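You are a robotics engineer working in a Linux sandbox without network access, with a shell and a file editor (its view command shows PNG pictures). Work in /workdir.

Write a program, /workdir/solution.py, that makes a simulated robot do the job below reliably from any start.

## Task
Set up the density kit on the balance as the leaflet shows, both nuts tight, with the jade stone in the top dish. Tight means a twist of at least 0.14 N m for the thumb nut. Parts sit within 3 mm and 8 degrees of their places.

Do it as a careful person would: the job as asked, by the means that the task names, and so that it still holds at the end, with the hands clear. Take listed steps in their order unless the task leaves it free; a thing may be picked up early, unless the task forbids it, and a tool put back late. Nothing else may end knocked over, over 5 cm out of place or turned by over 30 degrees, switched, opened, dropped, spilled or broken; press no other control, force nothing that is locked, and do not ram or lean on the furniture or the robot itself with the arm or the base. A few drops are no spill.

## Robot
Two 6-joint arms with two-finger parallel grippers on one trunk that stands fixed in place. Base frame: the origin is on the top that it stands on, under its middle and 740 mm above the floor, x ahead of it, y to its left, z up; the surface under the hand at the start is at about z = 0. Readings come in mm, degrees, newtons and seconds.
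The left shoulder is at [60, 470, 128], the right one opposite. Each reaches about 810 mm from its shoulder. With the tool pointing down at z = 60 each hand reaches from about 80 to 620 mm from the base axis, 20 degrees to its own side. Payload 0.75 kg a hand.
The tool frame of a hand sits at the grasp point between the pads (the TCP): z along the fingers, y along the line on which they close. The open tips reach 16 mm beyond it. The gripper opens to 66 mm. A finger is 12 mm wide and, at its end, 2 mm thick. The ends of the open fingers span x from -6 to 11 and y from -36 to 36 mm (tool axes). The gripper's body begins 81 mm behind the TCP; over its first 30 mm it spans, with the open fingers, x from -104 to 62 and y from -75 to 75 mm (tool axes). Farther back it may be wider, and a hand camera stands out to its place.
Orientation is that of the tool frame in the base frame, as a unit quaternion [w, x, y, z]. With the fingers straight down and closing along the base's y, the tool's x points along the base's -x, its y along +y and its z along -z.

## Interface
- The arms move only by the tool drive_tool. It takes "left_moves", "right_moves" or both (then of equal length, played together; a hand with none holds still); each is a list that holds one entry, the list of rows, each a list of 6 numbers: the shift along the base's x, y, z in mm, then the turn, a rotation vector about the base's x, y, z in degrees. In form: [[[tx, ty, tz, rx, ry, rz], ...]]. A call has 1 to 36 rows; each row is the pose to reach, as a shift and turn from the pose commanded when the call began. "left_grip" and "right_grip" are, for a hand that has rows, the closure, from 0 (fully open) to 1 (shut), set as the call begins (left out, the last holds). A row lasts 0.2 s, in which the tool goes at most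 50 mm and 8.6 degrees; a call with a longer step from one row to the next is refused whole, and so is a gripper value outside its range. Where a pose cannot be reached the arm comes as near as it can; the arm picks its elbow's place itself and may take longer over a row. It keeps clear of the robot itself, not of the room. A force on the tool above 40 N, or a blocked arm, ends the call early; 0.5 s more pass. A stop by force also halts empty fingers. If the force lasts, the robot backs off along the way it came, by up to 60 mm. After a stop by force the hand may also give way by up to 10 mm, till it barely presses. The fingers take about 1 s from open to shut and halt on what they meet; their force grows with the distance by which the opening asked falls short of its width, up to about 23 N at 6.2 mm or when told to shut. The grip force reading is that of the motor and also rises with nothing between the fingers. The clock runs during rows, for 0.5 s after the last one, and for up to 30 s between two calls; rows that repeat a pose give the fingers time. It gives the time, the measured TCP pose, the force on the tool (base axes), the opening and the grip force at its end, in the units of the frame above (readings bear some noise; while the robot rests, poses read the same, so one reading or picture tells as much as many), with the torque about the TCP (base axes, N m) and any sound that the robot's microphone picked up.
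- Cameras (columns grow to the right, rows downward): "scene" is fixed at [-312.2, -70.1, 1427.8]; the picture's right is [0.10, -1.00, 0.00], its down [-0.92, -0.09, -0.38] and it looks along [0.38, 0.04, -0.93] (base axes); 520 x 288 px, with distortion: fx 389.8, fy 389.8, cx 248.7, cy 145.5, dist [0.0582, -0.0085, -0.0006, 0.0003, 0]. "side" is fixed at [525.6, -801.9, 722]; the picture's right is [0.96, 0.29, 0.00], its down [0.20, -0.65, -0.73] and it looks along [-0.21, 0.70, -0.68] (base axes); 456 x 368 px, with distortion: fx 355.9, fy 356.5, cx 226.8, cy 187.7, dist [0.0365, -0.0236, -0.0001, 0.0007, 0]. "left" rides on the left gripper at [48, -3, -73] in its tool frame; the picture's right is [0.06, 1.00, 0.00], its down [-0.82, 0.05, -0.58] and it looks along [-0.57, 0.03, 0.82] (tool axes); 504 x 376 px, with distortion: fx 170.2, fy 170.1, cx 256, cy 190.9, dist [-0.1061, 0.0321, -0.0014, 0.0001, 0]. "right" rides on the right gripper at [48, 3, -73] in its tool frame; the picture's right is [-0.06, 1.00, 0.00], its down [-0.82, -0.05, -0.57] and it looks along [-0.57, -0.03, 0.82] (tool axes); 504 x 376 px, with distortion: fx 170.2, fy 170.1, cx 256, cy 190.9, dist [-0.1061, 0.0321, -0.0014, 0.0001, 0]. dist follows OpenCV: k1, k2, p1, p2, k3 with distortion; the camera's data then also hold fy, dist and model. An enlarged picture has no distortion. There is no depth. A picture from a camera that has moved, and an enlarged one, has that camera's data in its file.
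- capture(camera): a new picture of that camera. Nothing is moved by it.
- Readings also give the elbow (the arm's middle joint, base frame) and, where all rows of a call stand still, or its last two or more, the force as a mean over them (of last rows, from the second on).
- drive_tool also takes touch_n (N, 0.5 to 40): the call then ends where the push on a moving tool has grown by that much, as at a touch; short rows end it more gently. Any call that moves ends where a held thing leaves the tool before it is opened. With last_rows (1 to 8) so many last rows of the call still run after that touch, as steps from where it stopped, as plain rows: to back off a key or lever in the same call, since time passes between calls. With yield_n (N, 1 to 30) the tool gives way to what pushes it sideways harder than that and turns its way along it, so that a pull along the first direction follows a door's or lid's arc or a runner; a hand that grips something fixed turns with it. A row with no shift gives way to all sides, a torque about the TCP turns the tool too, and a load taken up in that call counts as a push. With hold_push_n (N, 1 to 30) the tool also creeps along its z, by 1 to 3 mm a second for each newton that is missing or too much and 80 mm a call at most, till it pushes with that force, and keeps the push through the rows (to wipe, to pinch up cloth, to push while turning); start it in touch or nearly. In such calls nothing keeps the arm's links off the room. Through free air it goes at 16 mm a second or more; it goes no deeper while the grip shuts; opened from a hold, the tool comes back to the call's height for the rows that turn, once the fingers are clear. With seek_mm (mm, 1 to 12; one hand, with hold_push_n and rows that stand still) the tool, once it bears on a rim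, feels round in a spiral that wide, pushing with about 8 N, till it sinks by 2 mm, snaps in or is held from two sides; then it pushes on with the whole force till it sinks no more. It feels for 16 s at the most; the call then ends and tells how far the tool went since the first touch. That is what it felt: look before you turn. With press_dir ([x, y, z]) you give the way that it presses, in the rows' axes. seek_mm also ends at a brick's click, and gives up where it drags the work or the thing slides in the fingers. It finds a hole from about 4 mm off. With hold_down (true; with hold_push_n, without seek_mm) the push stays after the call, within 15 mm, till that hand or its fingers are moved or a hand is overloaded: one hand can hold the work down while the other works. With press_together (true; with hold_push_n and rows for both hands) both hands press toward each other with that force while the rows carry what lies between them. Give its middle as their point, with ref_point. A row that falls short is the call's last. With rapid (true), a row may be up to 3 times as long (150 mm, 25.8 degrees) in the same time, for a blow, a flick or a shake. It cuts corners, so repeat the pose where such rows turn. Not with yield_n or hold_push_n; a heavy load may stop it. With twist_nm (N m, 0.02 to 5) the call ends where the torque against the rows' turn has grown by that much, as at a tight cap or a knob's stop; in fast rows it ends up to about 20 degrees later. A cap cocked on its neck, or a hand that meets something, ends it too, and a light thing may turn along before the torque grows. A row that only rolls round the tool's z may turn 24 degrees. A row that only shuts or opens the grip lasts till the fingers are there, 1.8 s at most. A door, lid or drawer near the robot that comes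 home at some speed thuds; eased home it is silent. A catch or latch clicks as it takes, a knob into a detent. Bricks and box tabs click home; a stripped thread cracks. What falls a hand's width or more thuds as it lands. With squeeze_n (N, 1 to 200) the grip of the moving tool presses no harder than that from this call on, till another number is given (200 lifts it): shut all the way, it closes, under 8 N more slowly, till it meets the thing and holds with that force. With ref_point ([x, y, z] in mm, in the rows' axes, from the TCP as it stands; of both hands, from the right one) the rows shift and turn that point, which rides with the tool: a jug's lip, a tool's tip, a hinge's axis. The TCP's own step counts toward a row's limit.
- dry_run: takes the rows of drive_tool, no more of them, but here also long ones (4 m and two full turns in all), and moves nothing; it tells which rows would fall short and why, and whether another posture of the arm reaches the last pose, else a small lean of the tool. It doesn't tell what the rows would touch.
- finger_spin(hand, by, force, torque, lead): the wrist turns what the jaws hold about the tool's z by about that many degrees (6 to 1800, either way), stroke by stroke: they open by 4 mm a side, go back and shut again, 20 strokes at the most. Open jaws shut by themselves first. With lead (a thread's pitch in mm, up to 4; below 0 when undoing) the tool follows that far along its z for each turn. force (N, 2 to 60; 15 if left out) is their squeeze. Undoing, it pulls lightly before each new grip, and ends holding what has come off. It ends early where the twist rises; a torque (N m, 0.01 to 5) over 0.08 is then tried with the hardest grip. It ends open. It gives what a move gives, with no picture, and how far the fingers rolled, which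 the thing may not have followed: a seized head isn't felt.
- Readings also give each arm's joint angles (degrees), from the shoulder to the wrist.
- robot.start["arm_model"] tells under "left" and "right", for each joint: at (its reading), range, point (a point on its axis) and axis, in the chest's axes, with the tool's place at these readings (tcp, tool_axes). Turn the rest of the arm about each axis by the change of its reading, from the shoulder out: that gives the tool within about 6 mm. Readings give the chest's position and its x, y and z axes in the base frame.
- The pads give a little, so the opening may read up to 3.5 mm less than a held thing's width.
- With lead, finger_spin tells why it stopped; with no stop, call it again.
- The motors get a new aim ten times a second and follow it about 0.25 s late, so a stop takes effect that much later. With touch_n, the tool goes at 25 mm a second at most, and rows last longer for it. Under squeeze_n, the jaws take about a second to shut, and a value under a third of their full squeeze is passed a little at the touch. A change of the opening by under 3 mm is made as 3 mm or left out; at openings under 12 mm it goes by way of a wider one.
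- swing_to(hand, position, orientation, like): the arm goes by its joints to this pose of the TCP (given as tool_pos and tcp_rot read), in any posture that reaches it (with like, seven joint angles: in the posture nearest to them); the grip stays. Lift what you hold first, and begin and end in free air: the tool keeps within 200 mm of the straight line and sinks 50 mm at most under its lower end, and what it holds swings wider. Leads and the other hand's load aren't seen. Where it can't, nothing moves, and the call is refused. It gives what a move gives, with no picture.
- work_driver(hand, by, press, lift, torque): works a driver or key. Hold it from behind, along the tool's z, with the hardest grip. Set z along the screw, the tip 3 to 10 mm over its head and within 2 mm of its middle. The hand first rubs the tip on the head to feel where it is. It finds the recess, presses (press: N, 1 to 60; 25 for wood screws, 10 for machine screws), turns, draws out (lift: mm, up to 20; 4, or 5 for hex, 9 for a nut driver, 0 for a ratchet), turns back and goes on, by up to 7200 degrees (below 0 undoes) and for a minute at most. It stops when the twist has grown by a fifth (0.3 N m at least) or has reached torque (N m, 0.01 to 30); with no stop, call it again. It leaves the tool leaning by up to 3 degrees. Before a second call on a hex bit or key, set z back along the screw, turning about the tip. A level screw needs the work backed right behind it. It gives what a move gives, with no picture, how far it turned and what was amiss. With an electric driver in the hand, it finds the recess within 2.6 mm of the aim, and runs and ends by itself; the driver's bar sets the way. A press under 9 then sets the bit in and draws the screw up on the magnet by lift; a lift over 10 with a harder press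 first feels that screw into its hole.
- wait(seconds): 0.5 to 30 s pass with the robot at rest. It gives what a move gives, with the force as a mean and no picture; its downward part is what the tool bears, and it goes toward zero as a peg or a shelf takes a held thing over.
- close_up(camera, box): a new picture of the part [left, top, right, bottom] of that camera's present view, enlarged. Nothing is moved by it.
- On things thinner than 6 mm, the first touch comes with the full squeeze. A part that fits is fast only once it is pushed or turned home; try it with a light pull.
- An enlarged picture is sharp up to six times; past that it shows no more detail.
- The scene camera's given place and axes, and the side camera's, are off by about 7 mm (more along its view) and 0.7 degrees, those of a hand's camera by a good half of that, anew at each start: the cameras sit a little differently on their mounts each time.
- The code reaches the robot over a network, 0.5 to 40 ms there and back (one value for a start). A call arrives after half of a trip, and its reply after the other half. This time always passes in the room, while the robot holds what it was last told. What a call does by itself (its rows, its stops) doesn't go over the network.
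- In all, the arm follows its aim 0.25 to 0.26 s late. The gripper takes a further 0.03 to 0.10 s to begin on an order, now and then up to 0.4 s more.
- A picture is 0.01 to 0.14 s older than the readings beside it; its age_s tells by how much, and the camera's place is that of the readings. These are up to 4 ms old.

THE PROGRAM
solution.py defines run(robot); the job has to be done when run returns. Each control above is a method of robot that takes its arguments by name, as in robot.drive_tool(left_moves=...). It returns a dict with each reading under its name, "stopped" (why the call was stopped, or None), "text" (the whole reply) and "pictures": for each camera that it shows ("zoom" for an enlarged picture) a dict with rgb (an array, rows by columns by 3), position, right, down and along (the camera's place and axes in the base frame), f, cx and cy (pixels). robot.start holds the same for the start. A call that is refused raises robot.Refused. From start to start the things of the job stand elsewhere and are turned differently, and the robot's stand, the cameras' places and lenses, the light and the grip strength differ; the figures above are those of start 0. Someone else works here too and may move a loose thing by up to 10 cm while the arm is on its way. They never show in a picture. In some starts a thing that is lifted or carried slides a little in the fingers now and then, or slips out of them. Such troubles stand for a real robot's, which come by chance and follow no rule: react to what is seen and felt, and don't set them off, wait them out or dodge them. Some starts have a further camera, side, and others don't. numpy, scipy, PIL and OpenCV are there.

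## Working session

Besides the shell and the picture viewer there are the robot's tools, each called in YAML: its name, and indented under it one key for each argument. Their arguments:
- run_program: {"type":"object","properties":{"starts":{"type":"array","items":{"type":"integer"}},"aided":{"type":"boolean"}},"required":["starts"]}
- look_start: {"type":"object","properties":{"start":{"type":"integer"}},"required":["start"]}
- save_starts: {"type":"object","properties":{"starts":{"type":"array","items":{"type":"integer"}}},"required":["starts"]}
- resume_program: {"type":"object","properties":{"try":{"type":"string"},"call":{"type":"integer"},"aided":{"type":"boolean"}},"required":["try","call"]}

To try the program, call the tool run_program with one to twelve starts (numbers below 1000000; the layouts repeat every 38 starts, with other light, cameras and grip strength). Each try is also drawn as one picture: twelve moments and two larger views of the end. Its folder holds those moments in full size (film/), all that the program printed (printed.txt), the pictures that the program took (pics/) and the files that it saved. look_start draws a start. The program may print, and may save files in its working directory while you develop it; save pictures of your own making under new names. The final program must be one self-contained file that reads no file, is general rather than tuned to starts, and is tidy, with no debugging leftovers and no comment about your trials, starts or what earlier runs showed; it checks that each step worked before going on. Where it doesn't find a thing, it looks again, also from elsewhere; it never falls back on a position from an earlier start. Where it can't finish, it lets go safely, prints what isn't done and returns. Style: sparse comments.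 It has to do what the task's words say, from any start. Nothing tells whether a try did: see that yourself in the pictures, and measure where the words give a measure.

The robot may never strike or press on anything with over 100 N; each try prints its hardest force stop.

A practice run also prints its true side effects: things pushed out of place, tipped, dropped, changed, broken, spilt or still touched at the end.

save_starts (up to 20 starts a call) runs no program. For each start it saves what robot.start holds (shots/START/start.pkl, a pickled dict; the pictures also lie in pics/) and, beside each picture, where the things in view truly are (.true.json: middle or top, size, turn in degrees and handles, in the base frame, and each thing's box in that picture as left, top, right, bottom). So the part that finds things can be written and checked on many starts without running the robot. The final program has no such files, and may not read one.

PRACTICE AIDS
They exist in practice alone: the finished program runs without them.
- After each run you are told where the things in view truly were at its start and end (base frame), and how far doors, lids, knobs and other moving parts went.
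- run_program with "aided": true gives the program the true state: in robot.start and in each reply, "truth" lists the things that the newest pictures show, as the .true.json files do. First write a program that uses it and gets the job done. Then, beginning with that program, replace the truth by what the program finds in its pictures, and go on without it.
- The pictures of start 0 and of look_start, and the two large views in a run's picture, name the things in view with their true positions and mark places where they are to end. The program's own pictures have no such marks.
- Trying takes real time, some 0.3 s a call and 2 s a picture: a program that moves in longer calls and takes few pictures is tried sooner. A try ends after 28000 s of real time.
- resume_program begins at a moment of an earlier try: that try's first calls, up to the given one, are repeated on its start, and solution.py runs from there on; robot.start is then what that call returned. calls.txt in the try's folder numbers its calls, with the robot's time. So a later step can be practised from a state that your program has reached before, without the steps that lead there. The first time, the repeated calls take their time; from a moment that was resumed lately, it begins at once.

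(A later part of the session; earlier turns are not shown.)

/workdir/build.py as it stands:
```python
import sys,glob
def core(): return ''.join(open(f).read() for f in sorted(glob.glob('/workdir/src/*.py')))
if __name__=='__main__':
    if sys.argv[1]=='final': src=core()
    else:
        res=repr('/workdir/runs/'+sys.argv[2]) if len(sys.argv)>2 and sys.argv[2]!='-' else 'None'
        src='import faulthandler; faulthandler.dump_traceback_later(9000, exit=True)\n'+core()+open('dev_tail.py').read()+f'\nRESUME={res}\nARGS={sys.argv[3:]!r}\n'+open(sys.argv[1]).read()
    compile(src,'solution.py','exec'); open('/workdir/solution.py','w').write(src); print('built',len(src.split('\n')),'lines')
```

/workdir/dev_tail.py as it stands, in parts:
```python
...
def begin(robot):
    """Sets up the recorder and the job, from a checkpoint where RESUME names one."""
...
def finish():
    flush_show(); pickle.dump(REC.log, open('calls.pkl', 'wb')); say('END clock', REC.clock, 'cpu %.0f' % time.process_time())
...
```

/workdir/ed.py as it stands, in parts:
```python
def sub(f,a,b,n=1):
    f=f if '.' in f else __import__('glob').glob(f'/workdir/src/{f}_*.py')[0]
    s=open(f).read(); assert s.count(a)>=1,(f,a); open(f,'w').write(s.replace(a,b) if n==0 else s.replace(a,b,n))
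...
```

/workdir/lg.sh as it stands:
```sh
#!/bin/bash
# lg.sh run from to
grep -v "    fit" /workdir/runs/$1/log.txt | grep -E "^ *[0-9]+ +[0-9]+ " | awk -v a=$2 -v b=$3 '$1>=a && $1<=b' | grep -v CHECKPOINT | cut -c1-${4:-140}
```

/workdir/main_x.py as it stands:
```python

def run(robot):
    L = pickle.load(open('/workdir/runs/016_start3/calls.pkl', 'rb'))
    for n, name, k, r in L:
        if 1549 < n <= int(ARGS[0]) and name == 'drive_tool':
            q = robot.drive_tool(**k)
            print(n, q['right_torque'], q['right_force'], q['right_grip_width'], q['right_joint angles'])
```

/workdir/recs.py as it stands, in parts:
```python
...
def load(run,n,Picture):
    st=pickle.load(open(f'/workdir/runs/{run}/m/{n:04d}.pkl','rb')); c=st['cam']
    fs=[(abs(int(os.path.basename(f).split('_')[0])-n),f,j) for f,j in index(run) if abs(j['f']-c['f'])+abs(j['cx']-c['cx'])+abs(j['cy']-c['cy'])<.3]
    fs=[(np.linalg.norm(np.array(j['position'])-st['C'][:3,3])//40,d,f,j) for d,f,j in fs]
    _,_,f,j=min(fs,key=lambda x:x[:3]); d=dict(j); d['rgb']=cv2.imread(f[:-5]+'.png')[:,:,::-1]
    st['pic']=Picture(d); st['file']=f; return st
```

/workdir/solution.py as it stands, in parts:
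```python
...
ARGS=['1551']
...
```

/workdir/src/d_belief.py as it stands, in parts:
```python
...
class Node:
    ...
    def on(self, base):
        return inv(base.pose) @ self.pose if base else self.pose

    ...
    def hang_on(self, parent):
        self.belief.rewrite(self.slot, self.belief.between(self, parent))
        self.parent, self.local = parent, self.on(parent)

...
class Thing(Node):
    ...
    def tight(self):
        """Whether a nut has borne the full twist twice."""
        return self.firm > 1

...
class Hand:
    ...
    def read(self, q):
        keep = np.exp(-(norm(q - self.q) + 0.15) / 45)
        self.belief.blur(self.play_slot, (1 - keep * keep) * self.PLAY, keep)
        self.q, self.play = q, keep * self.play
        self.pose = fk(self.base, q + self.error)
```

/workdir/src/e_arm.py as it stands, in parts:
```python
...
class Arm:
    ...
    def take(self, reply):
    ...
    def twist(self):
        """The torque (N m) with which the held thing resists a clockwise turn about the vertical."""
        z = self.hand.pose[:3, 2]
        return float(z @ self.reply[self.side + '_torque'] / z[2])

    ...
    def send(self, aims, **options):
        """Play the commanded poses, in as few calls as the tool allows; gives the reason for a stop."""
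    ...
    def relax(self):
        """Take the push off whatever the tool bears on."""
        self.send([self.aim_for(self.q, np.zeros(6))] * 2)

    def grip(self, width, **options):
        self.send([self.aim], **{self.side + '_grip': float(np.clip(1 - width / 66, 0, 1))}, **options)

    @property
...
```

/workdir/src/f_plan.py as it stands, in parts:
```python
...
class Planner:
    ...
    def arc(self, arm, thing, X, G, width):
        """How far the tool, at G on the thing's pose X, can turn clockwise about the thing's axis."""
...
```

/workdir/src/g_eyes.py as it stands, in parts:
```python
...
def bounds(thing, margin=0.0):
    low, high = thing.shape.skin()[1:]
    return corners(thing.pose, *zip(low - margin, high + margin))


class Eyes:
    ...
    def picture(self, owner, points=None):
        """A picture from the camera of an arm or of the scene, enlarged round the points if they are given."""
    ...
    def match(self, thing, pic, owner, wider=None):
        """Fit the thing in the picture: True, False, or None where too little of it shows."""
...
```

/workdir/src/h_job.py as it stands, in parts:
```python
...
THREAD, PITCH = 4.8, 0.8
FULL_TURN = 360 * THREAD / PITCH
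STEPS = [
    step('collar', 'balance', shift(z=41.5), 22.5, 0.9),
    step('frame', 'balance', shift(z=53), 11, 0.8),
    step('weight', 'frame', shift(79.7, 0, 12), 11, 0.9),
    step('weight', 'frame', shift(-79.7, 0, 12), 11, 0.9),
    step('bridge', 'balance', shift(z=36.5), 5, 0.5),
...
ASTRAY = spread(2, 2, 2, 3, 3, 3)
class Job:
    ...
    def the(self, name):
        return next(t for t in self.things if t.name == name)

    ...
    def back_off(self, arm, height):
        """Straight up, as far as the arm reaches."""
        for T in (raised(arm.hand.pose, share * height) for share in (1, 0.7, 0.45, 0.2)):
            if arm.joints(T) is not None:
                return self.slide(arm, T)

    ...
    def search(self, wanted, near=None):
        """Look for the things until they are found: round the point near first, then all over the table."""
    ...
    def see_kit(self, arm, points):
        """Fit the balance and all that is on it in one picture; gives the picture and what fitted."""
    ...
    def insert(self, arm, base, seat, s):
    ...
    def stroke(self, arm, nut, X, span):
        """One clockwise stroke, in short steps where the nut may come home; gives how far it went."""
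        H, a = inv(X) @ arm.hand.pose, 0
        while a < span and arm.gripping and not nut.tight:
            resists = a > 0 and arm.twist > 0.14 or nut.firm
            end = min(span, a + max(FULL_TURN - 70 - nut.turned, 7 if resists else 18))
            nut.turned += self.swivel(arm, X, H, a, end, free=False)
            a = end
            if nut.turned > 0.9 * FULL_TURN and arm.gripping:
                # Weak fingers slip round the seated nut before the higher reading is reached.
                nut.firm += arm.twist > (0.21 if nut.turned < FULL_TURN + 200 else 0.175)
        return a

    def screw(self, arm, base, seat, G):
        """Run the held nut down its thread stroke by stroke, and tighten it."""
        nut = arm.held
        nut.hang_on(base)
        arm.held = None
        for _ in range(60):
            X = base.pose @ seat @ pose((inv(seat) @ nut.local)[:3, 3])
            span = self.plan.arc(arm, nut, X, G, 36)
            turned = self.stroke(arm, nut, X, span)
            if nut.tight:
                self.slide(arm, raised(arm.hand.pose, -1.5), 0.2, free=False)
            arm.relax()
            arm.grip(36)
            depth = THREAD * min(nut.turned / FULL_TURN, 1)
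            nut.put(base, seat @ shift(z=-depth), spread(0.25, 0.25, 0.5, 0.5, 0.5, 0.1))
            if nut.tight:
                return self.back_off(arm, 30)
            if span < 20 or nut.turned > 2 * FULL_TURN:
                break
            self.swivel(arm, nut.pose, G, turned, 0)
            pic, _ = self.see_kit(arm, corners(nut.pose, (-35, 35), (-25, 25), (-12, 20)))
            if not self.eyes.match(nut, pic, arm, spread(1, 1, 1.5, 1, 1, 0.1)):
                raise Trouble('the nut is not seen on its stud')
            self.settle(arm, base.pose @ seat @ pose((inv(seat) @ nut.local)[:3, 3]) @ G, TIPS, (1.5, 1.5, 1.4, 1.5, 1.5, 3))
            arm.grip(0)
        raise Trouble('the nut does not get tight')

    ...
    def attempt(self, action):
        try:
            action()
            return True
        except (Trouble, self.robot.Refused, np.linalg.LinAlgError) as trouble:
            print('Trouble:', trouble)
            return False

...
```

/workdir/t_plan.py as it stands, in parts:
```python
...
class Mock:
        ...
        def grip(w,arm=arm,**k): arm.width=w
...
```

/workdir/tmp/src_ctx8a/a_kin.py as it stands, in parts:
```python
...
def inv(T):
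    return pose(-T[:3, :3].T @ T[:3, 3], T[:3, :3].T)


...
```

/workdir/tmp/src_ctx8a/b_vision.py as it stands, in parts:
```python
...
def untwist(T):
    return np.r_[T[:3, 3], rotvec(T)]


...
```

resume_program:
  try: "016_start3"
  call: 1549

```text
start 3: the program ran to its end; ended at 1043 s after 1 calls; force stops 0; side effects: sg nut is still touched; picture: runs/020_start3/film.png
truly, at the start (base frame, mm): density balance middle [344.0, -85.0, 32.0], turned -2.0 degrees; dust collar middle [236.0, -316.0, 5.0], turned 26.0 degrees; weighing frame middle [334.0, 157.0, 76.0], turned -88.0 degrees; counterweight middle [229.0, 70.0, 6.0], turned 33.0 degrees; counterweight middle [504.0, -313.0, 6.0], turned 107.0 degrees; beaker bridge middle [180.0, 247.0, 28.0], turned 87.0 degrees; small beaker middle [403.0, 188.0, 35.0], turned -163.0 degrees; thermometer post middle [138.0, 30.0, 5.0], turned 35.0 degrees; thermometer middle [406.0, -309.0, 102.0], turned -86.0 degrees; cross bar middle [261.0, 396.0, 5.0], turned -171.0 degrees; basket hanger middle [410.0, -366.0, 86.0], turned -86.0 degrees; weighing dish middle [336.0, -424.0, 9.0], turned -60.0 degrees; jade stone middle [249.0, 120.0, 7.0], turned 162.0 degrees; thumb nut middle [212.0, -187.0, 7.0], turned -179.0 degrees; thumb nut middle [111.0, -194.0, 7.0], turned -126.0 degrees; leaflet middle [619.0, -50.0, 133.0], turned -90.0 degrees
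truly, at the end (base frame, mm): density balance middle [344.0, -85.0, 32.0], turned -2.0 degrees; weighing frame middle [344.0, -65.0, 129.0], turned 175.0 degrees; counterweight middle [423.0, -72.0, 72.0], turned 164.0 degrees; counterweight middle [266.0, -59.0, 71.0], turned -30.0 degrees; beaker bridge middle [345.0, -65.0, 64.0], turned 178.0 degrees; small beaker middle [344.0, -66.0, 110.0], turned -135.0 degrees; thermometer post middle [344.0, -95.0, 114.0], turned -2.0 degrees; thermometer middle [344.0, -83.0, 127.0], turned -46.0 degrees; cross bar middle [344.0, -66.0, 187.0], turned -4.0 degrees; basket hanger middle [410.0, -366.0, 86.0], turned -86.0 degrees; weighing dish middle [336.0, -424.0, 9.0], turned -60.0 degrees; jade stone middle [249.0, 120.0, 7.0], turned 162.0 degrees; thumb nut middle [212.0, -187.0, 7.0], turned -179.0 degrees; thumb nut middle [294.0, -62.0, 198.0], turned -8.0 degrees; parts holder middle [413.0, -313.0, 64.0], turned -86.0 degrees; leaflet middle [619.0, -50.0, 133.0], turned -90.0 degrees
1550 [-0.2, -0.07, 0.11] [0.0, -1.7, 2.5] 20.4 [60.8, 22.8, 0.0, 61.9, 0.9, 93.2, -33.7]
```

```bash
cd /workdir && python3 build.py main_x.py - 1551
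```

```text
built 2650 lines
```

resume_program:
  try: "016_start3"
  call: 1549

```text
start 3: the program ran to its end; ended at 1045 s after 2 calls; force stops 0; side effects: sg nut is still touched; picture: runs/021_start3/film.png
truly, at the start (base frame, mm): density balance middle [344.0, -85.0, 32.0], turned -2.0 degrees; dust collar middle [236.0, -316.0, 5.0], turned 26.0 degrees; weighing frame middle [334.0, 157.0, 76.0], turned -88.0 degrees; counterweight middle [229.0, 70.0, 6.0], turned 33.0 degrees; counterweight middle [504.0, -313.0, 6.0], turned 107.0 degrees; beaker bridge middle [180.0, 247.0, 28.0], turned 87.0 degrees; small beaker middle [403.0, 188.0, 35.0], turned -163.0 degrees; thermometer post middle [138.0, 30.0, 5.0], turned 35.0 degrees; thermometer middle [406.0, -309.0, 102.0], turned -86.0 degrees; cross bar middle [261.0, 396.0, 5.0], turned -171.0 degrees; basket hanger middle [410.0, -366.0, 86.0], turned -86.0 degrees; weighing dish middle [336.0, -424.0, 9.0], turned -60.0 degrees; jade stone middle [249.0, 120.0, 7.0], turned 162.0 degrees; thumb nut middle [212.0, -187.0, 7.0], turned -179.0 degrees; thumb nut middle [111.0, -194.0, 7.0], turned -126.0 degrees; leaflet middle [619.0, -50.0, 133.0], turned -90.0 degrees
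truly, at the end (base frame, mm): density balance middle [344.0, -85.0, 32.0], turned -2.0 degrees; weighing frame middle [344.0, -65.0, 129.0], turned 175.0 degrees; counterweight middle [423.0, -72.0, 72.0], turned 163.0 degrees; counterweight middle [266.0, -58.0, 70.0], turned -31.0 degrees; beaker bridge middle [345.0, -65.0, 64.0], turned 178.0 degrees; small beaker middle [344.0, -66.0, 110.0], turned -135.0 degrees; thermometer post middle [344.0, -95.0, 114.0], turned -2.0 degrees; thermometer middle [344.0, -83.0, 127.0], turned -46.0 degrees; cross bar middle [343.0, -66.0, 187.0], turned -4.0 degrees; basket hanger middle [410.0, -366.0, 86.0], turned -86.0 degrees; weighing dish middle [336.0, -424.0, 9.0], turned -60.0 degrees; jade stone middle [249.0, 120.0, 7.0], turned 162.0 degrees; thumb nut middle [212.0, -187.0, 7.0], turned -179.0 degrees; thumb nut middle [294.0, -62.0, 198.0], turned -25.0 degrees; parts holder middle [413.0, -313.0, 64.0], turned -86.0 degrees; leaflet middle [619.0, -50.0, 133.0], turned -90.0 degrees
1550 [-0.18, -0.11, 0.12] [-0.3, -2.6, 1.5] 20.4 [60.8, 22.8, 0.0, 61.8, 0.9, 93.2, -33.5]
1551 [-0.08, -0.05, 0.27] [-3.6, -7.1, -0.3] 20.4 [60.6, 22.8, 0.0, 61.8, 1.0, 93.1, -16.4]
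```

```bash
cd /workdir && python3 build.py main_x.py - 1552; for r in runs/015_* runs/016_*; do echo "== $r"; awk '/swivel>/{l[++n]=$4"/"$6":"$8} /confirm> nut/{for(i=n-7;i<=n;i++) printf "%s ", l[i]; print ""}' $r/log.txt; grep -E "insert (left|right) nut" $r/log.txt | cut -c11-; done | grep -v '^$' | cut -c1-170
```

```text
built 2650 lines
== runs/015_start0
118..125/7:0.12 125..132/8:0.03 132..139/7:0.16 139..146/7:0.20 146..153/7:0.17 153..160/7:0.09 160..167/7:0.08 167..174/6:0.26 
113..131/18:0.04 131..149/18:0.06 149..167/18:0.12 167..185/17:0.22 185..192/8:0.17 192..199/7:0.06 199..206/7:0.08 206..213/6:0.21 
 insert right nut q [  60.   34.   42.   -0.  104. -134.]
 insert right nut q [  52.   16.   72.    4.   96. -126.]
== runs/015_start1
146..164/18:0.02 164..165/1:0.06 165..0/195:-0.03 0..18/18:0.08 18..36/18:0.06 36..54/17:0.05 54..72/18:0.22 72..79/7:0.26 
86..104/18:0.05 104..122/18:0.06 122..140/18:0.03 140..158/17:0.11 158..176/18:0.16 176..183/7:0.11 183..201/17:0.34 201..208/7:0.29 
 insert right nut q [ 69.  31.  48.  10.  97. -64.]
 insert right nut q [  73.    8.   83.   -9.   84. -119.]
== runs/015_start10
62..80/18:0.05 80..98/18:0.06 98..116/17:0.05 116..134/18:0.16 134..141/7:0.17 141..148/7:0.12 148..166/17:0.26 166..173/7:0.30 
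95..113/18:0.01 113..131/18:0.05 131..149/18:0.05 149..167/18:0.14 167..185/18:0.15 185..192/7:0.16 192..199/6:0.23 199..206/7:0.31 
 insert right nut q [  81.    5.   86.   -0.   89. -124.]
 insert right nut q [  60.   16.   73.   14.  102. -127.]
== runs/015_start11
140..0/219:0.03 0..18/18:0.00 18..36/18:0.02 36..54/18:-0.00 54..72/18:0.05 72..90/17:0.19 90..97/7:0.25 97..104/7:0.31 
71..89/18:0.02 89..105/16:0.13 105..0/255:-0.07 0..18/18:0.24 18..25/7:0.19 25..32/7:0.12 32..39/7:0.03 39..46/7:0.22 
 insert right nut q [ 59.  29.  51.  15.  91. -60.]
 insert right nut q [ 47.  35.  48.  30.  77. -56.]
== runs/015_start12
== runs/015_start16
== runs/015_start18
0..25/24:0.01 25..43/18:0.05 43..61/18:0.05 61..79/18:0.02 79..97/18:0.13 97..115/18:0.14 115..122/7:0.21 122..129/7:0.26 
0..96/96:0.07 96..114/18:0.06 114..132/17:0.07 132..150/18:0.02 150..168/18:0.12 168..186/18:0.11 186..204/17:0.34 204..211/7:0.35 
 insert right nut q [  68.   17.   71.   -8.   87. -127.]
 insert right nut q [  63.    1.   93.   -9.   83. -113.]
== runs/015_start2
147..150/3:0.07 150..0/210:-0.03 0..18/18:-0.01 18..36/18:0.07 36..54/18:0.01 54..72/18:0.07 72..90/17:0.26 90..97/7:0.26 
295..0/65:-0.03 0..25/25:0.03 25..43/18:0.06 43..61/18:0.03 61..79/18:0.03 79..97/17:0.12 97..115/17:0.30 115..122/7:0.27 
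 insert right nut q [ 54.  33.  45.  17.  95. -67.]
 insert right nut q [  54.   18.   68.   -0.   93. -131.]
== runs/015_start5
== runs/015_start6
140..0/220:-0.02 0..45/45:0.14 45..63/18:0.08 63..81/18:0.03 81..99/18:0.06 99..117/18:0.11 117..135/18:0.27 135..140/5:0.30 
0..60/60:0.05 60..78/18:-0.03 78..96/18:-0.01 96..114/18:0.01 114..132/18:0.02 132..150/18:0.16 150..157/6:0.29 157..164/7:0.29 
 insert right nut q [ 54.  34.  50.  35.  86. -74.]
 insert right nut q [  63.   18.   69.   -8.   87. -123.]
== runs/015_start7
90..108/18:0.06 108..125/17:0.06 125..0/235:-0.01 0..18/18:0.06 18..36/18:0.07 36..54/18:0.12 54..72/18:0.25 72..79/7:0.29 
134..152/18:0.16 152..159/6:0.21 159..166/7:0.25 166..173/7:0.21 173..180/7:0.15 180..187/7:0.10 187..194/7:0.17 194..201/7:0.30 
 insert right nut q [ 45.  29.  55.  25.  81. -60.]
 insert right nut q [  51.   20.   66.   -1.   94. -128.]
== runs/015_start9
285..0/75:0.01 0..82/82:0.05 82..100/18:0.02 100..118/18:0.04 118..136/18:0.04 136..154/18:0.09 154..172/17:0.32 172..179/7:0.32 
110..0/251:-0.01 0..18/18:0.01 18..36/18:0.00 36..54/18:0.03 54..72/18:0.01 72..90/18:0.13 90..108/17:0.29 108..110/2:0.28 
 insert left nut q [ -49.   26.   55.   -1.   98. -125.]
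 insert right nut q [ 49.  35.  43.  18.  88. -52.]
== runs/016_start12
0..19/20:-0.06 19..37/18:-0.00 37..55/18:-0.02 55..73/18:0.02 73..91/18:0.00 91..109/17:0.07 109..127/18:0.23 127..134/7:0.28 
0..97/97:0.07 97..115/18:0.03 115..133/18:0.03 133..151/18:0.02 151..169/18:0.06 169..187/18:0.17 187..194/7:0.26 194..201/7:0.30 
 insert left nut q [-65.  30.  52.  21.  88. -65.]
 insert right nut q [  54.   25.   57.   -1.   97. -124.]
== runs/016_start16
0..18/18:-0.02 18..36/18:0.00 36..54/18:-0.01 54..72/18:0.05 72..90/18:0.13 90..108/18:0.11 108..126/17:0.30 126..133/7:0.33 
290..300/10:0.00 300..0/60:0.01 0..18/18:-0.01 18..36/18:0.05 36..54/18:0.01 54..72/18:0.11 72..90/17:0.25 90..97/7:0.32 
 insert right nut q [  82.  -16.  110.   -8.   80. -126.]
 insert right nut q [  64.   -9.  103.   -8.   80. -126.]
== runs/016_start3
295..0/65:0.03 0..25/25:0.05 25..43/18:0.05 43..61/18:0.02 61..79/18:0.04 79..97/17:0.12 97..115/18:0.27 115..122/7:0.36 
278..296/18:0.03 296..305/9:0.02 305..0/55:0.00 0..18/18:0.03 18..36/17:0.17 36..43/7:0.13 43..61/18:0.23 61..68/7:0.32 
 insert right nut q [  62.   21.   64.   -1.   95. -131.]
 insert right nut q [  53.   32.   46.   -3.  100. -141.]
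== runs/016_start5
64..82/18:0.07 82..100/18:0.08 100..118/18:0.08 118..136/18:0.08 136..154/18:0.23 154..160/6:0.20 160..0/201:-0.03 0..7/6:0.31 
0..60/60:0.00 60..78/18:0.04 78..96/18:0.07 96..114/18:0.06 114..132/18:0.16 132..139/7:0.16 139..146/7:0.22 146..153/7:0.33 
 insert right nut q [ 55.  33.  45.  10.  98. -67.]
 insert right nut q [  68.   18.   68.   -1.   94. -128.]
```

resume_program:
  try: "016_start3"
  call: 1549

```text
start 3: the program ran to its end; ended at 1047 s after 3 calls; force stops 0; side effects: sg weight on the floor; sg nut is still touched; picture: runs/022_start3/film.png
truly, at the start (base frame, mm): density balance middle [344.0, -85.0, 32.0], turned -2.0 degrees; dust collar middle [236.0, -316.0, 5.0], turned 26.0 degrees; weighing frame middle [334.0, 157.0, 76.0], turned -88.0 degrees; counterweight middle [229.0, 70.0, 6.0], turned 33.0 degrees; counterweight middle [504.0, -313.0, 6.0], turned 107.0 degrees; beaker bridge middle [180.0, 247.0, 28.0], turned 87.0 degrees; small beaker middle [403.0, 188.0, 35.0], turned -163.0 degrees; thermometer post middle [138.0, 30.0, 5.0], turned 35.0 degrees; thermometer middle [406.0, -309.0, 102.0], turned -86.0 degrees; cross bar middle [261.0, 396.0, 5.0], turned -171.0 degrees; basket hanger middle [410.0, -366.0, 86.0], turned -86.0 degrees; weighing dish middle [336.0, -424.0, 9.0], turned -60.0 degrees; jade stone middle [249.0, 120.0, 7.0], turned 162.0 degrees; thumb nut middle [212.0, -187.0, 7.0], turned -179.0 degrees; thumb nut middle [111.0, -194.0, 7.0], turned -126.0 degrees; leaflet middle [619.0, -50.0, 133.0], turned -90.0 degrees
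truly, at the end (base frame, mm): density balance middle [344.0, -85.0, 32.0], turned -2.0 degrees; weighing frame middle [344.0, -65.0, 129.0], turned 175.0 degrees; counterweight middle [370.0, 422.0, 12.0], turned 93.0 degrees; counterweight middle [266.0, -58.0, 71.0], turned -31.0 degrees; beaker bridge middle [344.0, -65.0, 64.0], turned 178.0 degrees; small beaker middle [344.0, -66.0, 110.0], turned -135.0 degrees; thermometer post middle [344.0, -95.0, 114.0], turned -2.0 degrees; thermometer middle [344.0, -83.0, 127.0], turned -46.0 degrees; cross bar middle [344.0, -66.0, 187.0], turned -4.0 degrees; basket hanger middle [410.0, -366.0, 86.0], turned -86.0 degrees; weighing dish middle [336.0, -424.0, 9.0], turned -60.0 degrees; jade stone middle [249.0, 120.0, 7.0], turned 162.0 degrees; thumb nut middle [212.0, -187.0, 7.0], turned -179.0 degrees; thumb nut middle [294.0, -61.0, 198.0], turned -31.0 degrees; parts holder middle [413.0, -313.0, 64.0], turned -86.0 degrees; leaflet middle [619.0, -50.0, 133.0], turned -90.0 degrees
1550 [-0.18, -0.11, 0.12] [-0.3, -2.6, 1.5] 20.4 [60.8, 22.8, 0.0, 61.8, 0.9, 93.2, -33.5]
1551 [-0.08, -0.05, 0.27] [-3.6, -7.1, -0.3] 20.4 [60.6, 22.8, 0.0, 61.8, 1.0, 93.1, -16.4]
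1552 [-0.11, -0.07, 0.34] [-2.2, -3.7, 0.3] 20.4 [60.6, 22.9, 0.0, 61.7, 1.0, 93.1, -9.3]
```

```bash
cd /workdir && cat > main_x.py <<'E'

def run(robot):
    L = pickle.load(open('/workdir/runs/016_start3/calls.pkl', 'rb'))
    C = {n: k for n, name, k, r in L if name == 'drive_tool'}
    dy, extra = float(ARGS[0]), int(ARGS[1])
    for i, n in enumerate([1550, 1551, 1552] + [1552] * extra):
        rows = np.array(C[n]['right_moves'][0])
        if i == 0: rows[:, 1] += dy * np.linspace(0, 1, len(rows))
        q = robot.drive_tool(right_moves=[rows.tolist()])
        print(n, q['right_torque'], q['right_force'], q['right_grip_width'], q['right_tool_pos'])
E
python3 build.py main_x.py - -5 1
```

```text
built 2653 lines
```

resume_program:
  try: "016_start3"
  call: 1549

```text
start 3: the program ran to its end; ended at 1049 s after 4 calls; force stops 0; side effects: sg nut is still touched; picture: runs/023_start3/film.png
truly, at the start (base frame, mm): density balance middle [344.0, -85.0, 32.0], turned -2.0 degrees; dust collar middle [236.0, -316.0, 5.0], turned 26.0 degrees; weighing frame middle [334.0, 157.0, 76.0], turned -88.0 degrees; counterweight middle [229.0, 70.0, 6.0], turned 33.0 degrees; counterweight middle [504.0, -313.0, 6.0], turned 107.0 degrees; beaker bridge middle [180.0, 247.0, 28.0], turned 87.0 degrees; small beaker middle [403.0, 188.0, 35.0], turned -163.0 degrees; thermometer post middle [138.0, 30.0, 5.0], turned 35.0 degrees; thermometer middle [406.0, -309.0, 102.0], turned -86.0 degrees; cross bar middle [261.0, 396.0, 5.0], turned -171.0 degrees; basket hanger middle [410.0, -366.0, 86.0], turned -86.0 degrees; weighing dish middle [336.0, -424.0, 9.0], turned -60.0 degrees; jade stone middle [249.0, 120.0, 7.0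], turned 162.0 degrees; thumb nut middle [212.0, -187.0, 7.0], turned -179.0 degrees; thumb nut middle [111.0, -194.0, 7.0], turned -126.0 degrees; leaflet middle [619.0, -50.0, 133.0], turned -90.0 degrees
truly, at the end (base frame, mm): density balance middle [344.0, -85.0, 32.0], turned -2.0 degrees; weighing frame middle [344.0, -66.0, 129.0], turned 175.0 degrees; counterweight middle [424.0, -72.0, 72.0], turned 135.0 degrees; counterweight middle [266.0, -59.0, 70.0], turned -28.0 degrees; beaker bridge middle [345.0, -65.0, 64.0], turned 178.0 degrees; small beaker middle [344.0, -66.0, 110.0], turned -135.0 degrees; thermometer post middle [344.0, -95.0, 114.0], turned -2.0 degrees; thermometer middle [344.0, -83.0, 127.0], turned -46.0 degrees; cross bar middle [342.0, -67.0, 187.0], turned -4.0 degrees; basket hanger middle [410.0, -366.0, 86.0], turned -86.0 degrees; weighing dish middle [336.0, -424.0, 9.0], turned -60.0 degrees; jade stone middle [249.0, 120.0, 7.0], turned 162.0 degrees; thumb nut middle [212.0, -187.0, 7.0], turned -179.0 degrees; thumb nut middle [293.0, -63.0, 198.0], turned -31.0 degrees; parts holder middle [413.0, -313.0, 64.0], turned -86.0 degrees; leaflet middle [619.0, -50.0, 133.0], turned -90.0 degrees
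1550 [-0.02, -0.2, 0.11] [2.8, 8.5, 11.6] 20.4 [289.8, -53.0, 209.8]
1551 [0.23, -0.08, 0.26] [-3.6, -6.5, -0.1] 20.4 [289.9, -55.0, 209.5]
1552 [0.19, -0.15, 0.32] [-3.3, -7.8, 0.5] 20.4 [290.8, -54.7, 209.6]
1552 [0.19, -0.11, 0.24] [-1.7, -5.2, 0.2] 20.7 [290.8, -54.7, 209.4]
```

```bash
cd /workdir && cat > main_x.py <<'E'

def run(robot):
    L = pickle.load(open('/workdir/runs/016_start3/calls.pkl', 'rb'))
    C = {n: k for n, name, k, r in L if name == 'drive_tool'}
    q = robot.drive_tool(right_moves=[[[0] * 6] * 3], right_grip=1, squeeze_n=float(ARGS[0]))
    print(q['right_finger_force'], q['right_grip_width'])
    for i, n in enumerate([1550, 1551, 1552] + [1552] * int(ARGS[1])):
        q = robot.drive_tool(**C[n])
        print(n, q['right_torque'], q['right_force'], q['right_grip_width'], q['right_finger_force'])
E
python3 build.py main_x.py - 20 6
```

```text
built 2652 lines
```

resume_program:
  try: "016_start3"
  call: 1549

```text
start 3: the program ran to its end; ended at 1059 s after 10 calls; force stops 0; side effects: sg nut is still touched; picture: runs/024_start3/film.png
truly, at the start (base frame, mm): density balance middle [344.0, -85.0, 32.0], turned -2.0 degrees; dust collar middle [236.0, -316.0, 5.0], turned 26.0 degrees; weighing frame middle [334.0, 157.0, 76.0], turned -88.0 degrees; counterweight middle [229.0, 70.0, 6.0], turned 33.0 degrees; counterweight middle [504.0, -313.0, 6.0], turned 107.0 degrees; beaker bridge middle [180.0, 247.0, 28.0], turned 87.0 degrees; small beaker middle [403.0, 188.0, 35.0], turned -163.0 degrees; thermometer post middle [138.0, 30.0, 5.0], turned 35.0 degrees; thermometer middle [406.0, -309.0, 102.0], turned -86.0 degrees; cross bar middle [261.0, 396.0, 5.0], turned -171.0 degrees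; basket hanger middle [410.0, -366.0, 86.0], turned -86.0 degrees; weighing dish middle [336.0, -424.0, 9.0], turned -60.0 degrees; jade stone middle [249.0, 120.0, 7.0], turned 162.0 degrees; thumb nut middle [212.0, -187.0, 7.0], turned -179.0 degrees; thumb nut middle [111.0, -194.0, 7.0], turned -126.0 degrees; leaflet middle [619.0, -50.0, 133.0], turned -90.0 degrees
truly, at the end (base frame, mm): density balance middle [344.0, -85.0, 32.0], turned -2.0 degrees; weighing frame middle [343.0, -64.0, 129.0], turned 176.0 degrees; counterweight middle [423.0, -71.0, 73.0], turned 164.0 degrees; counterweight middle [266.0, -59.0, 70.0], turned -30.0 degrees; beaker bridge middle [345.0, -65.0, 64.0], turned 178.0 degrees; small beaker middle [344.0, -66.0, 110.0], turned -135.0 degrees; thermometer post middle [344.0, -95.0, 114.0], turned -2.0 degrees; thermometer middle [344.0, -83.0, 127.0], turned -46.0 degrees; cross bar middle [342.0, -62.0, 187.0], turned -3.0 degrees; basket hanger middle [410.0, -366.0, 86.0], turned -86.0 degrees; weighing dish middle [336.0, -424.0, 9.0], turned -60.0 degrees; jade stone middle [249.0, 120.0, 7.0], turned 162.0 degrees; thumb nut middle [212.0, -187.0, 7.0], turned -179.0 degrees; thumb nut middle [292.0, -59.0, 198.0], turned -22.0 degrees; leaflet middle [619.0, -50.0, 133.0], turned -90.0 degrees; parts holder middle [413.0, -313.0, 64.0], turned -86.0 degrees
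19.5 20.7
1550 [-0.08, -0.01, 0.1] [-3.2, -6.1, -0.1] 20.7 19.7
1551 [-0.05, -0.02, 0.21] [-1.8, -5.7, 0.5] 20.7 19.9
1552 [-0.02, -0.01, 0.14] [-2.3, -6.7, 0.2] 21.1 21.4
1552 [0.16, -0.13, 0.12] [-4.5, -8.9, -0.4] 20.7 20.5
1552 [0.22, -0.08, 0.06] [-3.3, -8.7, 0.0] 20.7 20.1
1552 [-0.08, -0.04, 0.21] [-0.7, -3.6, -1.0] 20.7 19.9
1552 [-0.13, -0.03, 0.17] [-1.0, -3.7, -0.5] 21.1 20.8
1552 [-0.22, -0.01, 0.13] [-0.2, -5.1, 0.1] 21.1 21.6
1552 [0.14, -0.11, 0.07] [-4.4, -10.5, 0.0] 20.7 20.0
```

```bash
cd /workdir
for s in 5 12 16; do a=$(grep "STEP (13" runs/016_start$s/log.txt | head -1 | awk '{print $1}'); ./lg.sh 016_start$s $a 2000 150; done; grep -n "jade\|dish" src/c_models.py
```

```text
 882  3473 see_kit> frame [ 0.08  0.01 -0.53 -0.15 -0.07 -2.19]
 882  3473 confirm> dish [  0.2  -0.4   0.3   0.2   0.3 -30. ]
 882  3473 === STEP (13, 'jade') clock 1461.4
 905  3480 pick right jade tilt 20 q [ 82.  39.  74. -10.  49.  27.]
 908  3485     CATCH UP jade 0.51 -> 0.59 n54 [ 2.38 -1.59 -2.76 -0.2   0.02  0.  ]
 910  3487 settle> True [-1.63 -0.59  1.    0.5  -0.07 -0.22]
 914  3491 settle> True [-0.44 -1.44  0.25 -0.23  0.23  0.23]
 914  3491 close_on [ 1.24 -0.36 -0.7  -0.16  0.31 -0.19]
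 915  3493 close_on> width 19.0
 917  3496 insert right jade q [63. 10. 77. -1. 72.  3.]
 919  3504 see_seat> miss [ 0.08 -0.5 ] h 27.4 yaw -0.0 tilt 0.9 sd [0.5 0.2 0.4] F [3.9, 9.0, 4.5]
 920  3509 see_seat> miss [-0.22 -0.75] h 27.2 yaw -0.0 tilt 0.6 sd [0.4 0.2 0.3] F [3.9, 9.0, 4.5]
 922  3516 see_seat> miss [0.57 0.29] h 10.9 yaw 0.0 tilt 0.6 sd [0.4 0.1 0.3] F [5.2, 8.1, 3.5]
 923  3521 settle> True [ 0.03 -0.41 -0.42  0.26 -0.04  0.13]
 928  3538     CATCH UP frame 0.53 -> 0.52 n1065 [ 0.03 -1.21 -0.75 -0.12 -0.09  1.75]
 928  3538 see_kit> frame [-0.19 -0.3  -0.55 -0.15 -0.08 -0.13]
 928  3539 confirm> jade [-1.6 -3.3 -0.1  0.   0.  -0. ]
 928  3539 === STEP inspect clock 1501.0
 930  3545 see_kit> frame [-0.05 -0.13 -0.5  -0.26 -0.1  -0.11]
 931  3549 END clock 1512.3 cpu 232
 930  3750 see_kit> frame [-0.01  0.04 -0.59 -0.18 -0.1  -1.48]
 930  3750 confirm> dish [ 0.3 -0.1  0.   0.1  0.1 -0. ]
 930  3750 === STEP (13, 'jade') clock 1521.4
 930  3751 pick left jade tilt 30 q [-26.  26. 101. -32.  32.  58.]
 936  3761 settle> True [ 0.37  0.45  0.73  0.03 -0.   -0.08]
 939  3764 settle> True [-0.65  0.22  0.85 -0.07 -0.25 -0.25]
 939  3764 close_on [ 0.06 -0.48 -1.01 -0.04 -0.18  0.3 ]
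 940  3765 close_on> width 19.1
 942  3768     CATCH UP jade 0.49 -> 0.54 n67 [ 1.32 -0.09 -1.2  -0.24  5.4  -0.04]
 942  3769 insert left jade q [-56.  21.  66. -13.  60.  24.]
 944  3776 see_seat> miss [0.09 0.26] h 28.5 yaw -0.0 tilt 0.3 sd [0.6 0.2 0.4] F [7.5, -8.3, 4.5]
 945  3779 see_seat> miss [ 0.62 -0.27] h 28.2 yaw -0.0 tilt 0.5 sd [0.4 0.2 0.3] F [7.5, -8.3, 4.5]
 947  3784 see_seat> miss [ 1.75 -1.28] h 13.1 yaw -0.0 tilt 0.7 sd [0.4 0.1 0.2] F [6.2, -9.4, 2.8]
 948  3787 settle> True [-0.06  0.99  0.32  0.16 -0.12 -0.11]
 953  3806 see_kit> frame [ 0.06  0.09 -0.5  -0.25 -0.18 -0.98]
 953  3806 confirm> jade [   2.2    3.2   -0.6   -0.    -0.  -135. ]
 953  3806 === STEP inspect clock 1561.1
 955  3812 see_kit> frame [ 0.07  0.05 -0.58 -0.32 -0.16 -1.01]
 956  3816 END clock 1573.9 cpu 258
 874  3182 see_kit> frame [-0.05  0.1  -0.68 -0.08  0.01 -2.02]
 874  3183 confirm> dish [0.4 0.  0.3 0.1 0.1 0. ]
 874  3183 === STEP (13, 'jade') clock 1323.0
 895  3191 pick right jade tilt 20 q [82. 42. 68. -3. 50.  9.]
 900  3200 settle> True [ 0.25  0.74 -1.24  0.2   0.03 -0.18]
 903  3205 settle> True [-0.25  0.59  0.    0.11  0.03  0.1 ]
 903  3205 close_on [-0.45  0.38  0.16 -0.09 -0.1  -0.07]
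 904  3206 close_on> width 19.3
 906  3211 insert right jade q [ 65. -22. 113.   3.  68.  -7.]
 908  3220 see_seat> miss [ 1.96 -0.81] h 28.5 yaw -0.0 tilt 1.0 sd [0.4 0.2 0.4] F [3.2, 4.9, 3.1]
 909  3225 see_seat> miss [ 1.51 -0.76] h 28.5 yaw -0.0 tilt 1.1 sd [0.3 0.2 0.3] F [3.2, 4.9, 3.1]
 911  3233 see_seat> miss [-0.94 -0.6 ] h 11.6 yaw 0.0 tilt 0.1 sd [0.3 0.1 0.3] F [1.8, 4.7, 2.3]
 913  3240 settle> True [-0.46 -0.23  0.31  0.19 -0.24  0.15]
 918  3255     CATCH UP frame 0.65 -> 0.66 n1293 [-0.09  0.32  0.06 -0.06  0.03  2.01]
 918  3255 see_kit> frame [-0.2   0.13 -0.78 -0.06  0.1   0.08]
 918  3256 confirm> jade [-1.  -2.5 -0.1 -0.   0.   0. ]
 918  3256 === STEP inspect clock 1365.1
 920  3262 see_kit> frame [-0.16  0.03 -0.6   0.02  0.02  0.07]
 921  3266 END clock 1374.8 cpu 191
228:    'dish': round_kind(turned((9.8, 0), (9.8, 7), (15.8, 8), (17, 9.2), (17, 16.4), (16.4, 17), (15.5, 17), (14, 15.5),
230:    'jade': round_kind(turned((10.5, 0), (10.5, 6), (9.2, 10), (6, 12.9), (0, 14), smooth=(1, 2, 3)),
```

```bash
cd /workdir && python3 - <<'E'
import cv2,glob,numpy as np,re
ims=[]
for s in (5,12,16,3):
    log=open(f'runs/016_start{s}/log.txt').read()
    n=int(re.search(r'(\d+) +\d+ insert \w+ jade',log)[1])
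    fs=[f for f in sorted(glob.glob(f'runs/016_start{s}/v/*.jpg')) if int(f[-8:-4])>n][1:4]
    ims+=[cv2.resize(cv2.imread(f),(504,376)) for f in fs]
cv2.imwrite('tmp/a.png',np.vstack([np.hstack(ims[i:i+3]) for i in range(0,len(ims),3)]))
E
```

```text
(no output)
```

View /workdir/tmp/a.png

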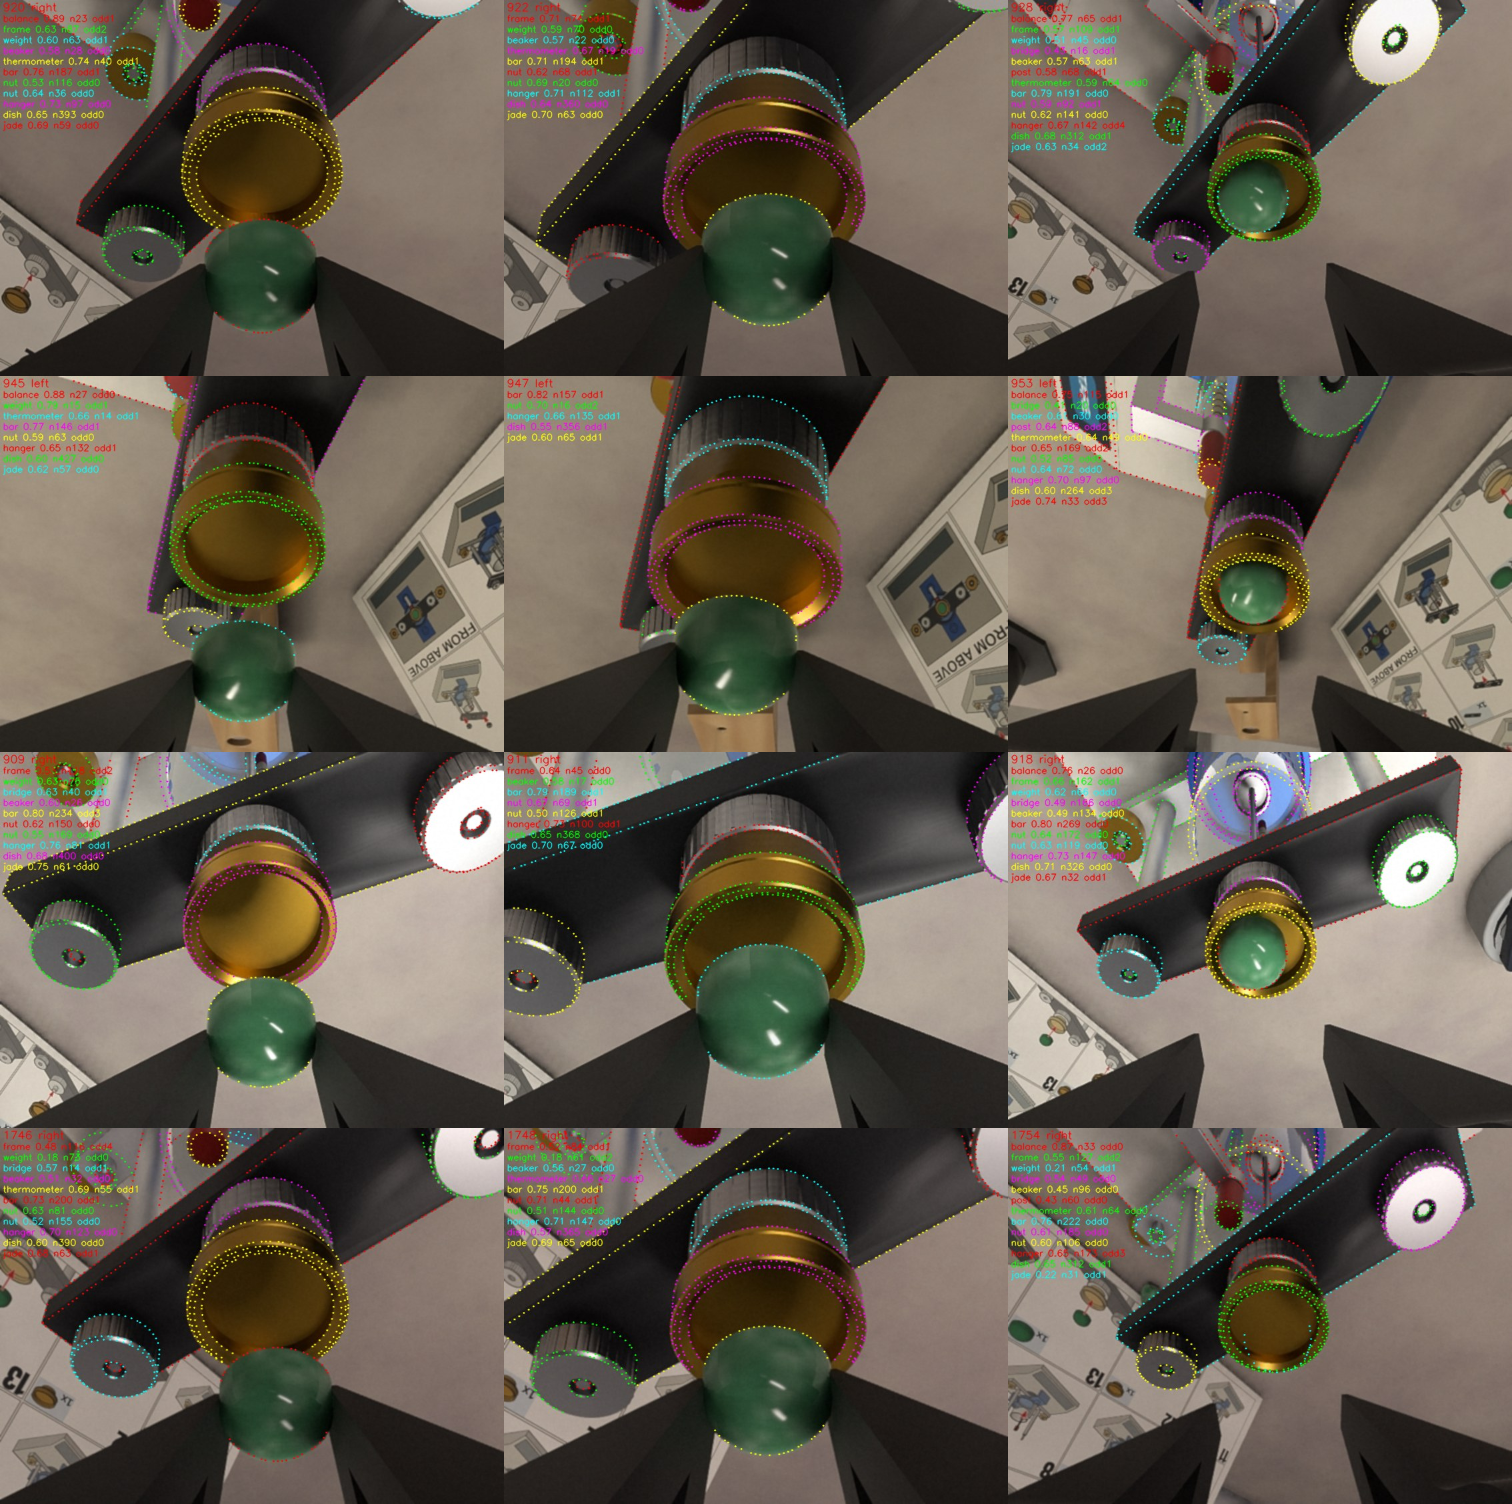

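```bash
cd /workdir && cat ed.py && cat > tmp/e9a.py <<'E'
import sys; sys.path.insert(0,'/workdir')
from ed import *
sub('e','''    def grip(self, width, **options):
        self.send([self.aim], **{self.side + '_grip': float(np.clip(1 - width / 66, 0, 1))}, **options)
''','''    def grip(self, width, squeeze=200):
        self.send([self.aim], **{self.side + '_grip': float(np.clip(1 - width / 66, 0, 1))}, squeeze_n=squeeze)
''')
sub('h','''            resists = a > 0 and arm.twist > 0.14 or nut.firm
            end = min(span, a + max(FULL_TURN - 70 - nut.turned, 7 if resists else 18))
''','''            resists = a > 0 and arm.twist > 0.09 or nut.firm
            end = min(span, a + max(FULL_TURN - 50 - nut.turned, 6 if resists else 13))
''')
sub('h','''                # Weak fingers slip round the seated nut before the higher reading is reached.
                nut.firm += arm.twist > (0.21 if nut.turned < FULL_TURN + 200 else 0.175)
''','''                # The reading includes the wrist's friction. The fingers may slip before the higher ones are reached.
                nut.firm += (arm.twist > 0.24) + (arm.twist > (0.2 if nut.turned < FULL_TURN + 200 else 0.175))
''')
sub('h','''            span = self.plan.arc(arm, nut, X, G, 36)
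''','''            span = self.plan.arc(arm, nut, X, G, 36)
            arm.grip(0, NUT_SQUEEZE)
''')
sub('h','''TIPS, (1.5, 1.5, 1.4, 1.5, 1.5, 3))
            arm.grip(0)
''','''TIPS, (1.5, 1.5, 1.4, 1.5, 1.5, 3))
''')
sub('h','''FULL_TURN = 360 * THREAD / PITCH
''','''FULL_TURN = 360 * THREAD / PITCH
NUT_SQUEEZE = 24  # the fingers slip before the twist overloads the frame's pin
''')
sub('d','''Whether a nut has borne the full twist twice.''','''Whether a nut has surely borne the full twist.''')
E
python3 tmp/e9a.py; grep -n "\.grip(" src/*.py | grep -v "grip([^,]*)$" | head; cat > main_x.py <<'E'

def run(robot):
    job, st = begin(robot)
    def look(arm, thing, tag):
        job.see_kit(arm, bounds(thing, 20)); pic = job.eyes.picture(arm, bounds(thing, 20))
        job.eyes.match(thing, pic, arm, ASTRAY)
        print(tag, untwist(inv(STEPS[13].seat) @ thing.on(job.the('dish')))[:3], arm.width, arm.reply[arm.side + '_finger_force'], arm.reply[arm.side + '_force'])
    def let_go(arm, base, seat=None, slack=0.0):
        thing = arm.held
        arm.relax()
        look(arm, thing, 'down')
        thing.hang_on(base)
        width, arm.held = arm.width, None
        for sq in eval(ARGS[0]):
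            arm.grip(0, sq); look(arm, thing, 'squeeze %s' % sq)
        for w in eval(ARGS[1]):
            arm.grip(width + w, sq); look(arm, thing, 'open %s' % w)
        job.back_off(arm, 30)
        look(arm, thing, 'off')
    job.let_go = let_go
    job.arms[0].take(robot.start); job.arms[1].take(robot.start)
    job.attempt(job.advance)
    finish()
E
python3 build.py main_x.py 016_start16/ck_13_874.pkl "[8,2]" "[5,14]"
```

```text
def sub(f,a,b,n=1):
    f=f if '.' in f else __import__('glob').glob(f'/workdir/src/{f}_*.py')[0]
    s=open(f).read(); assert s.count(a)>=1,(f,a); open(f,'w').write(s.replace(a,b) if n==0 else s.replace(a,b,n))
def between(f,a,b,new):
    """Replace from the text a up to (not including) the text b."""
    f=f if '.' in f else __import__('glob').glob(f'/workdir/src/{f}_*.py')[0]
    s=open(f).read(); i=s.index(a); j=len(s) if b is None else s.index(b,i+1); open(f,'w').write(s[:i]+new+s[j:])
src/h_job.py:278:        arm.grip(min(66, width + spare))
src/h_job.py:312:        arm.grip(min(66, width + 14))
src/h_job.py:447:            arm.grip(0, NUT_SQUEEZE)
src/h_job.py:485:        taker.grip(min(66, width + 14))
src/h_job.py:501:            empty.grip(min(66, (width if giver.held else giver.width) + 15))
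src/h_job.py:650:                arm.grip(max(arm.width, min(arm.held_width + 14, 66)))
built 2667 lines
```

resume_program:
  try: "016_start16"
  call: 874

```text
start 16: the program ran to its end; ended at 1417 s after 68 calls; force stops 0; side effects: sg cup is still touched; picture: runs/025_start16/film.png
truly, at the start (base frame, mm): density balance middle [186.0, -160.0, 32.0], turned 178.0 degrees; dust collar middle [388.0, -96.0, 5.0], turned 133.0 degrees; weighing frame middle [398.0, 98.0, 76.0], turned -84.0 degrees; counterweight middle [12.0, -225.0, 6.0], turned 33.0 degrees; counterweight middle [361.0, -159.0, 6.0], turned -164.0 degrees; beaker bridge middle [169.0, 8.0, 28.0], turned -102.0 degrees; small beaker middle [311.0, 50.0, 35.0], turned -124.0 degrees; thermometer post middle [521.0, -361.0, 17.0], turned 55.0 degrees; thermometer middle [380.0, -312.0, 102.0], turned -84.0 degrees; cross bar middle [182.0, 334.0, 5.0], turned -165.0 degrees; basket hanger middle [386.0, -369.0, 86.0], turned -84.0 degrees; weighing dish middle [346.0, -442.0, 9.0], turned -119.0 degrees; jade stone middle [146.0, 116.0, 7.0], turned -53.0 degrees; thumb nut middle [463.0, -417.0, 7.0], turned -11.0 degrees; thumb nut middle [237.0, -454.0, 7.0], turned 153.0 degrees; parts holder middle [387.0, -316.0, 64.0], turned -84.0 degrees
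truly, at the end (base frame, mm): density balance middle [186.0, -160.0, 32.0], turned 178.0 degrees; dust collar middle [184.0, -180.0, 47.0], turned 147.0 degrees; weighing frame middle [185.0, -180.0, 129.0], turned 177.0 degrees; counterweight middle [106.0, -175.0, 71.0], turned -17.0 degrees; counterweight middle [264.0, -185.0, 71.0], turned 117.0 degrees; beaker bridge middle [185.0, -181.0, 64.0], turned 178.0 degrees; small beaker middle [185.0, -180.0, 110.0], turned -50.0 degrees; thermometer post middle [186.0, -151.0, 114.0], turned 178.0 degrees; thermometer middle [186.0, -163.0, 127.0], turned -16.0 degrees; cross bar middle [185.0, -180.0, 187.0], turned 177.0 degrees; basket hanger middle [184.0, -180.0, 149.0], turned -34.0 degrees; weighing dish middle [177.0, -195.0, 290.0], turned 141.0 degrees; jade stone middle [178.0, -203.0, 296.0], turned 134.0 degrees; thumb nut middle [235.0, -183.0, 198.0], turned -123.0 degrees; thumb nut middle [135.0, -177.0, 198.0], turned -23.0 degrees; parts holder middle [387.0, -316.0, 64.0], turned -84.0 degrees
down [ 1.25  1.53 -1.72] 19.3 32.8 [1.4, 0.7, 0.4]
squeeze 8 [ 1.26  1.52 -1.65] 19.9 8.2 [0.6, 0.5, 0.1]
squeeze 2 [ 1.24  1.5  -1.54] 20.2 4.3 [1.3, 1.1, -0.3]
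open 5 [ 1.21  1.35 -1.55] 23.5 0.1 [0.1, 0.2, -0.1]
open 14 [ 1.25  1.26 -1.58] 24.4 0.1 [-0.1, 0.6, 0.1]
off [ 1.24  1.26 -1.58] 24.4 0.0 [-1.0, -3.6, -4.5]
Trouble: the jade is not in its place
```

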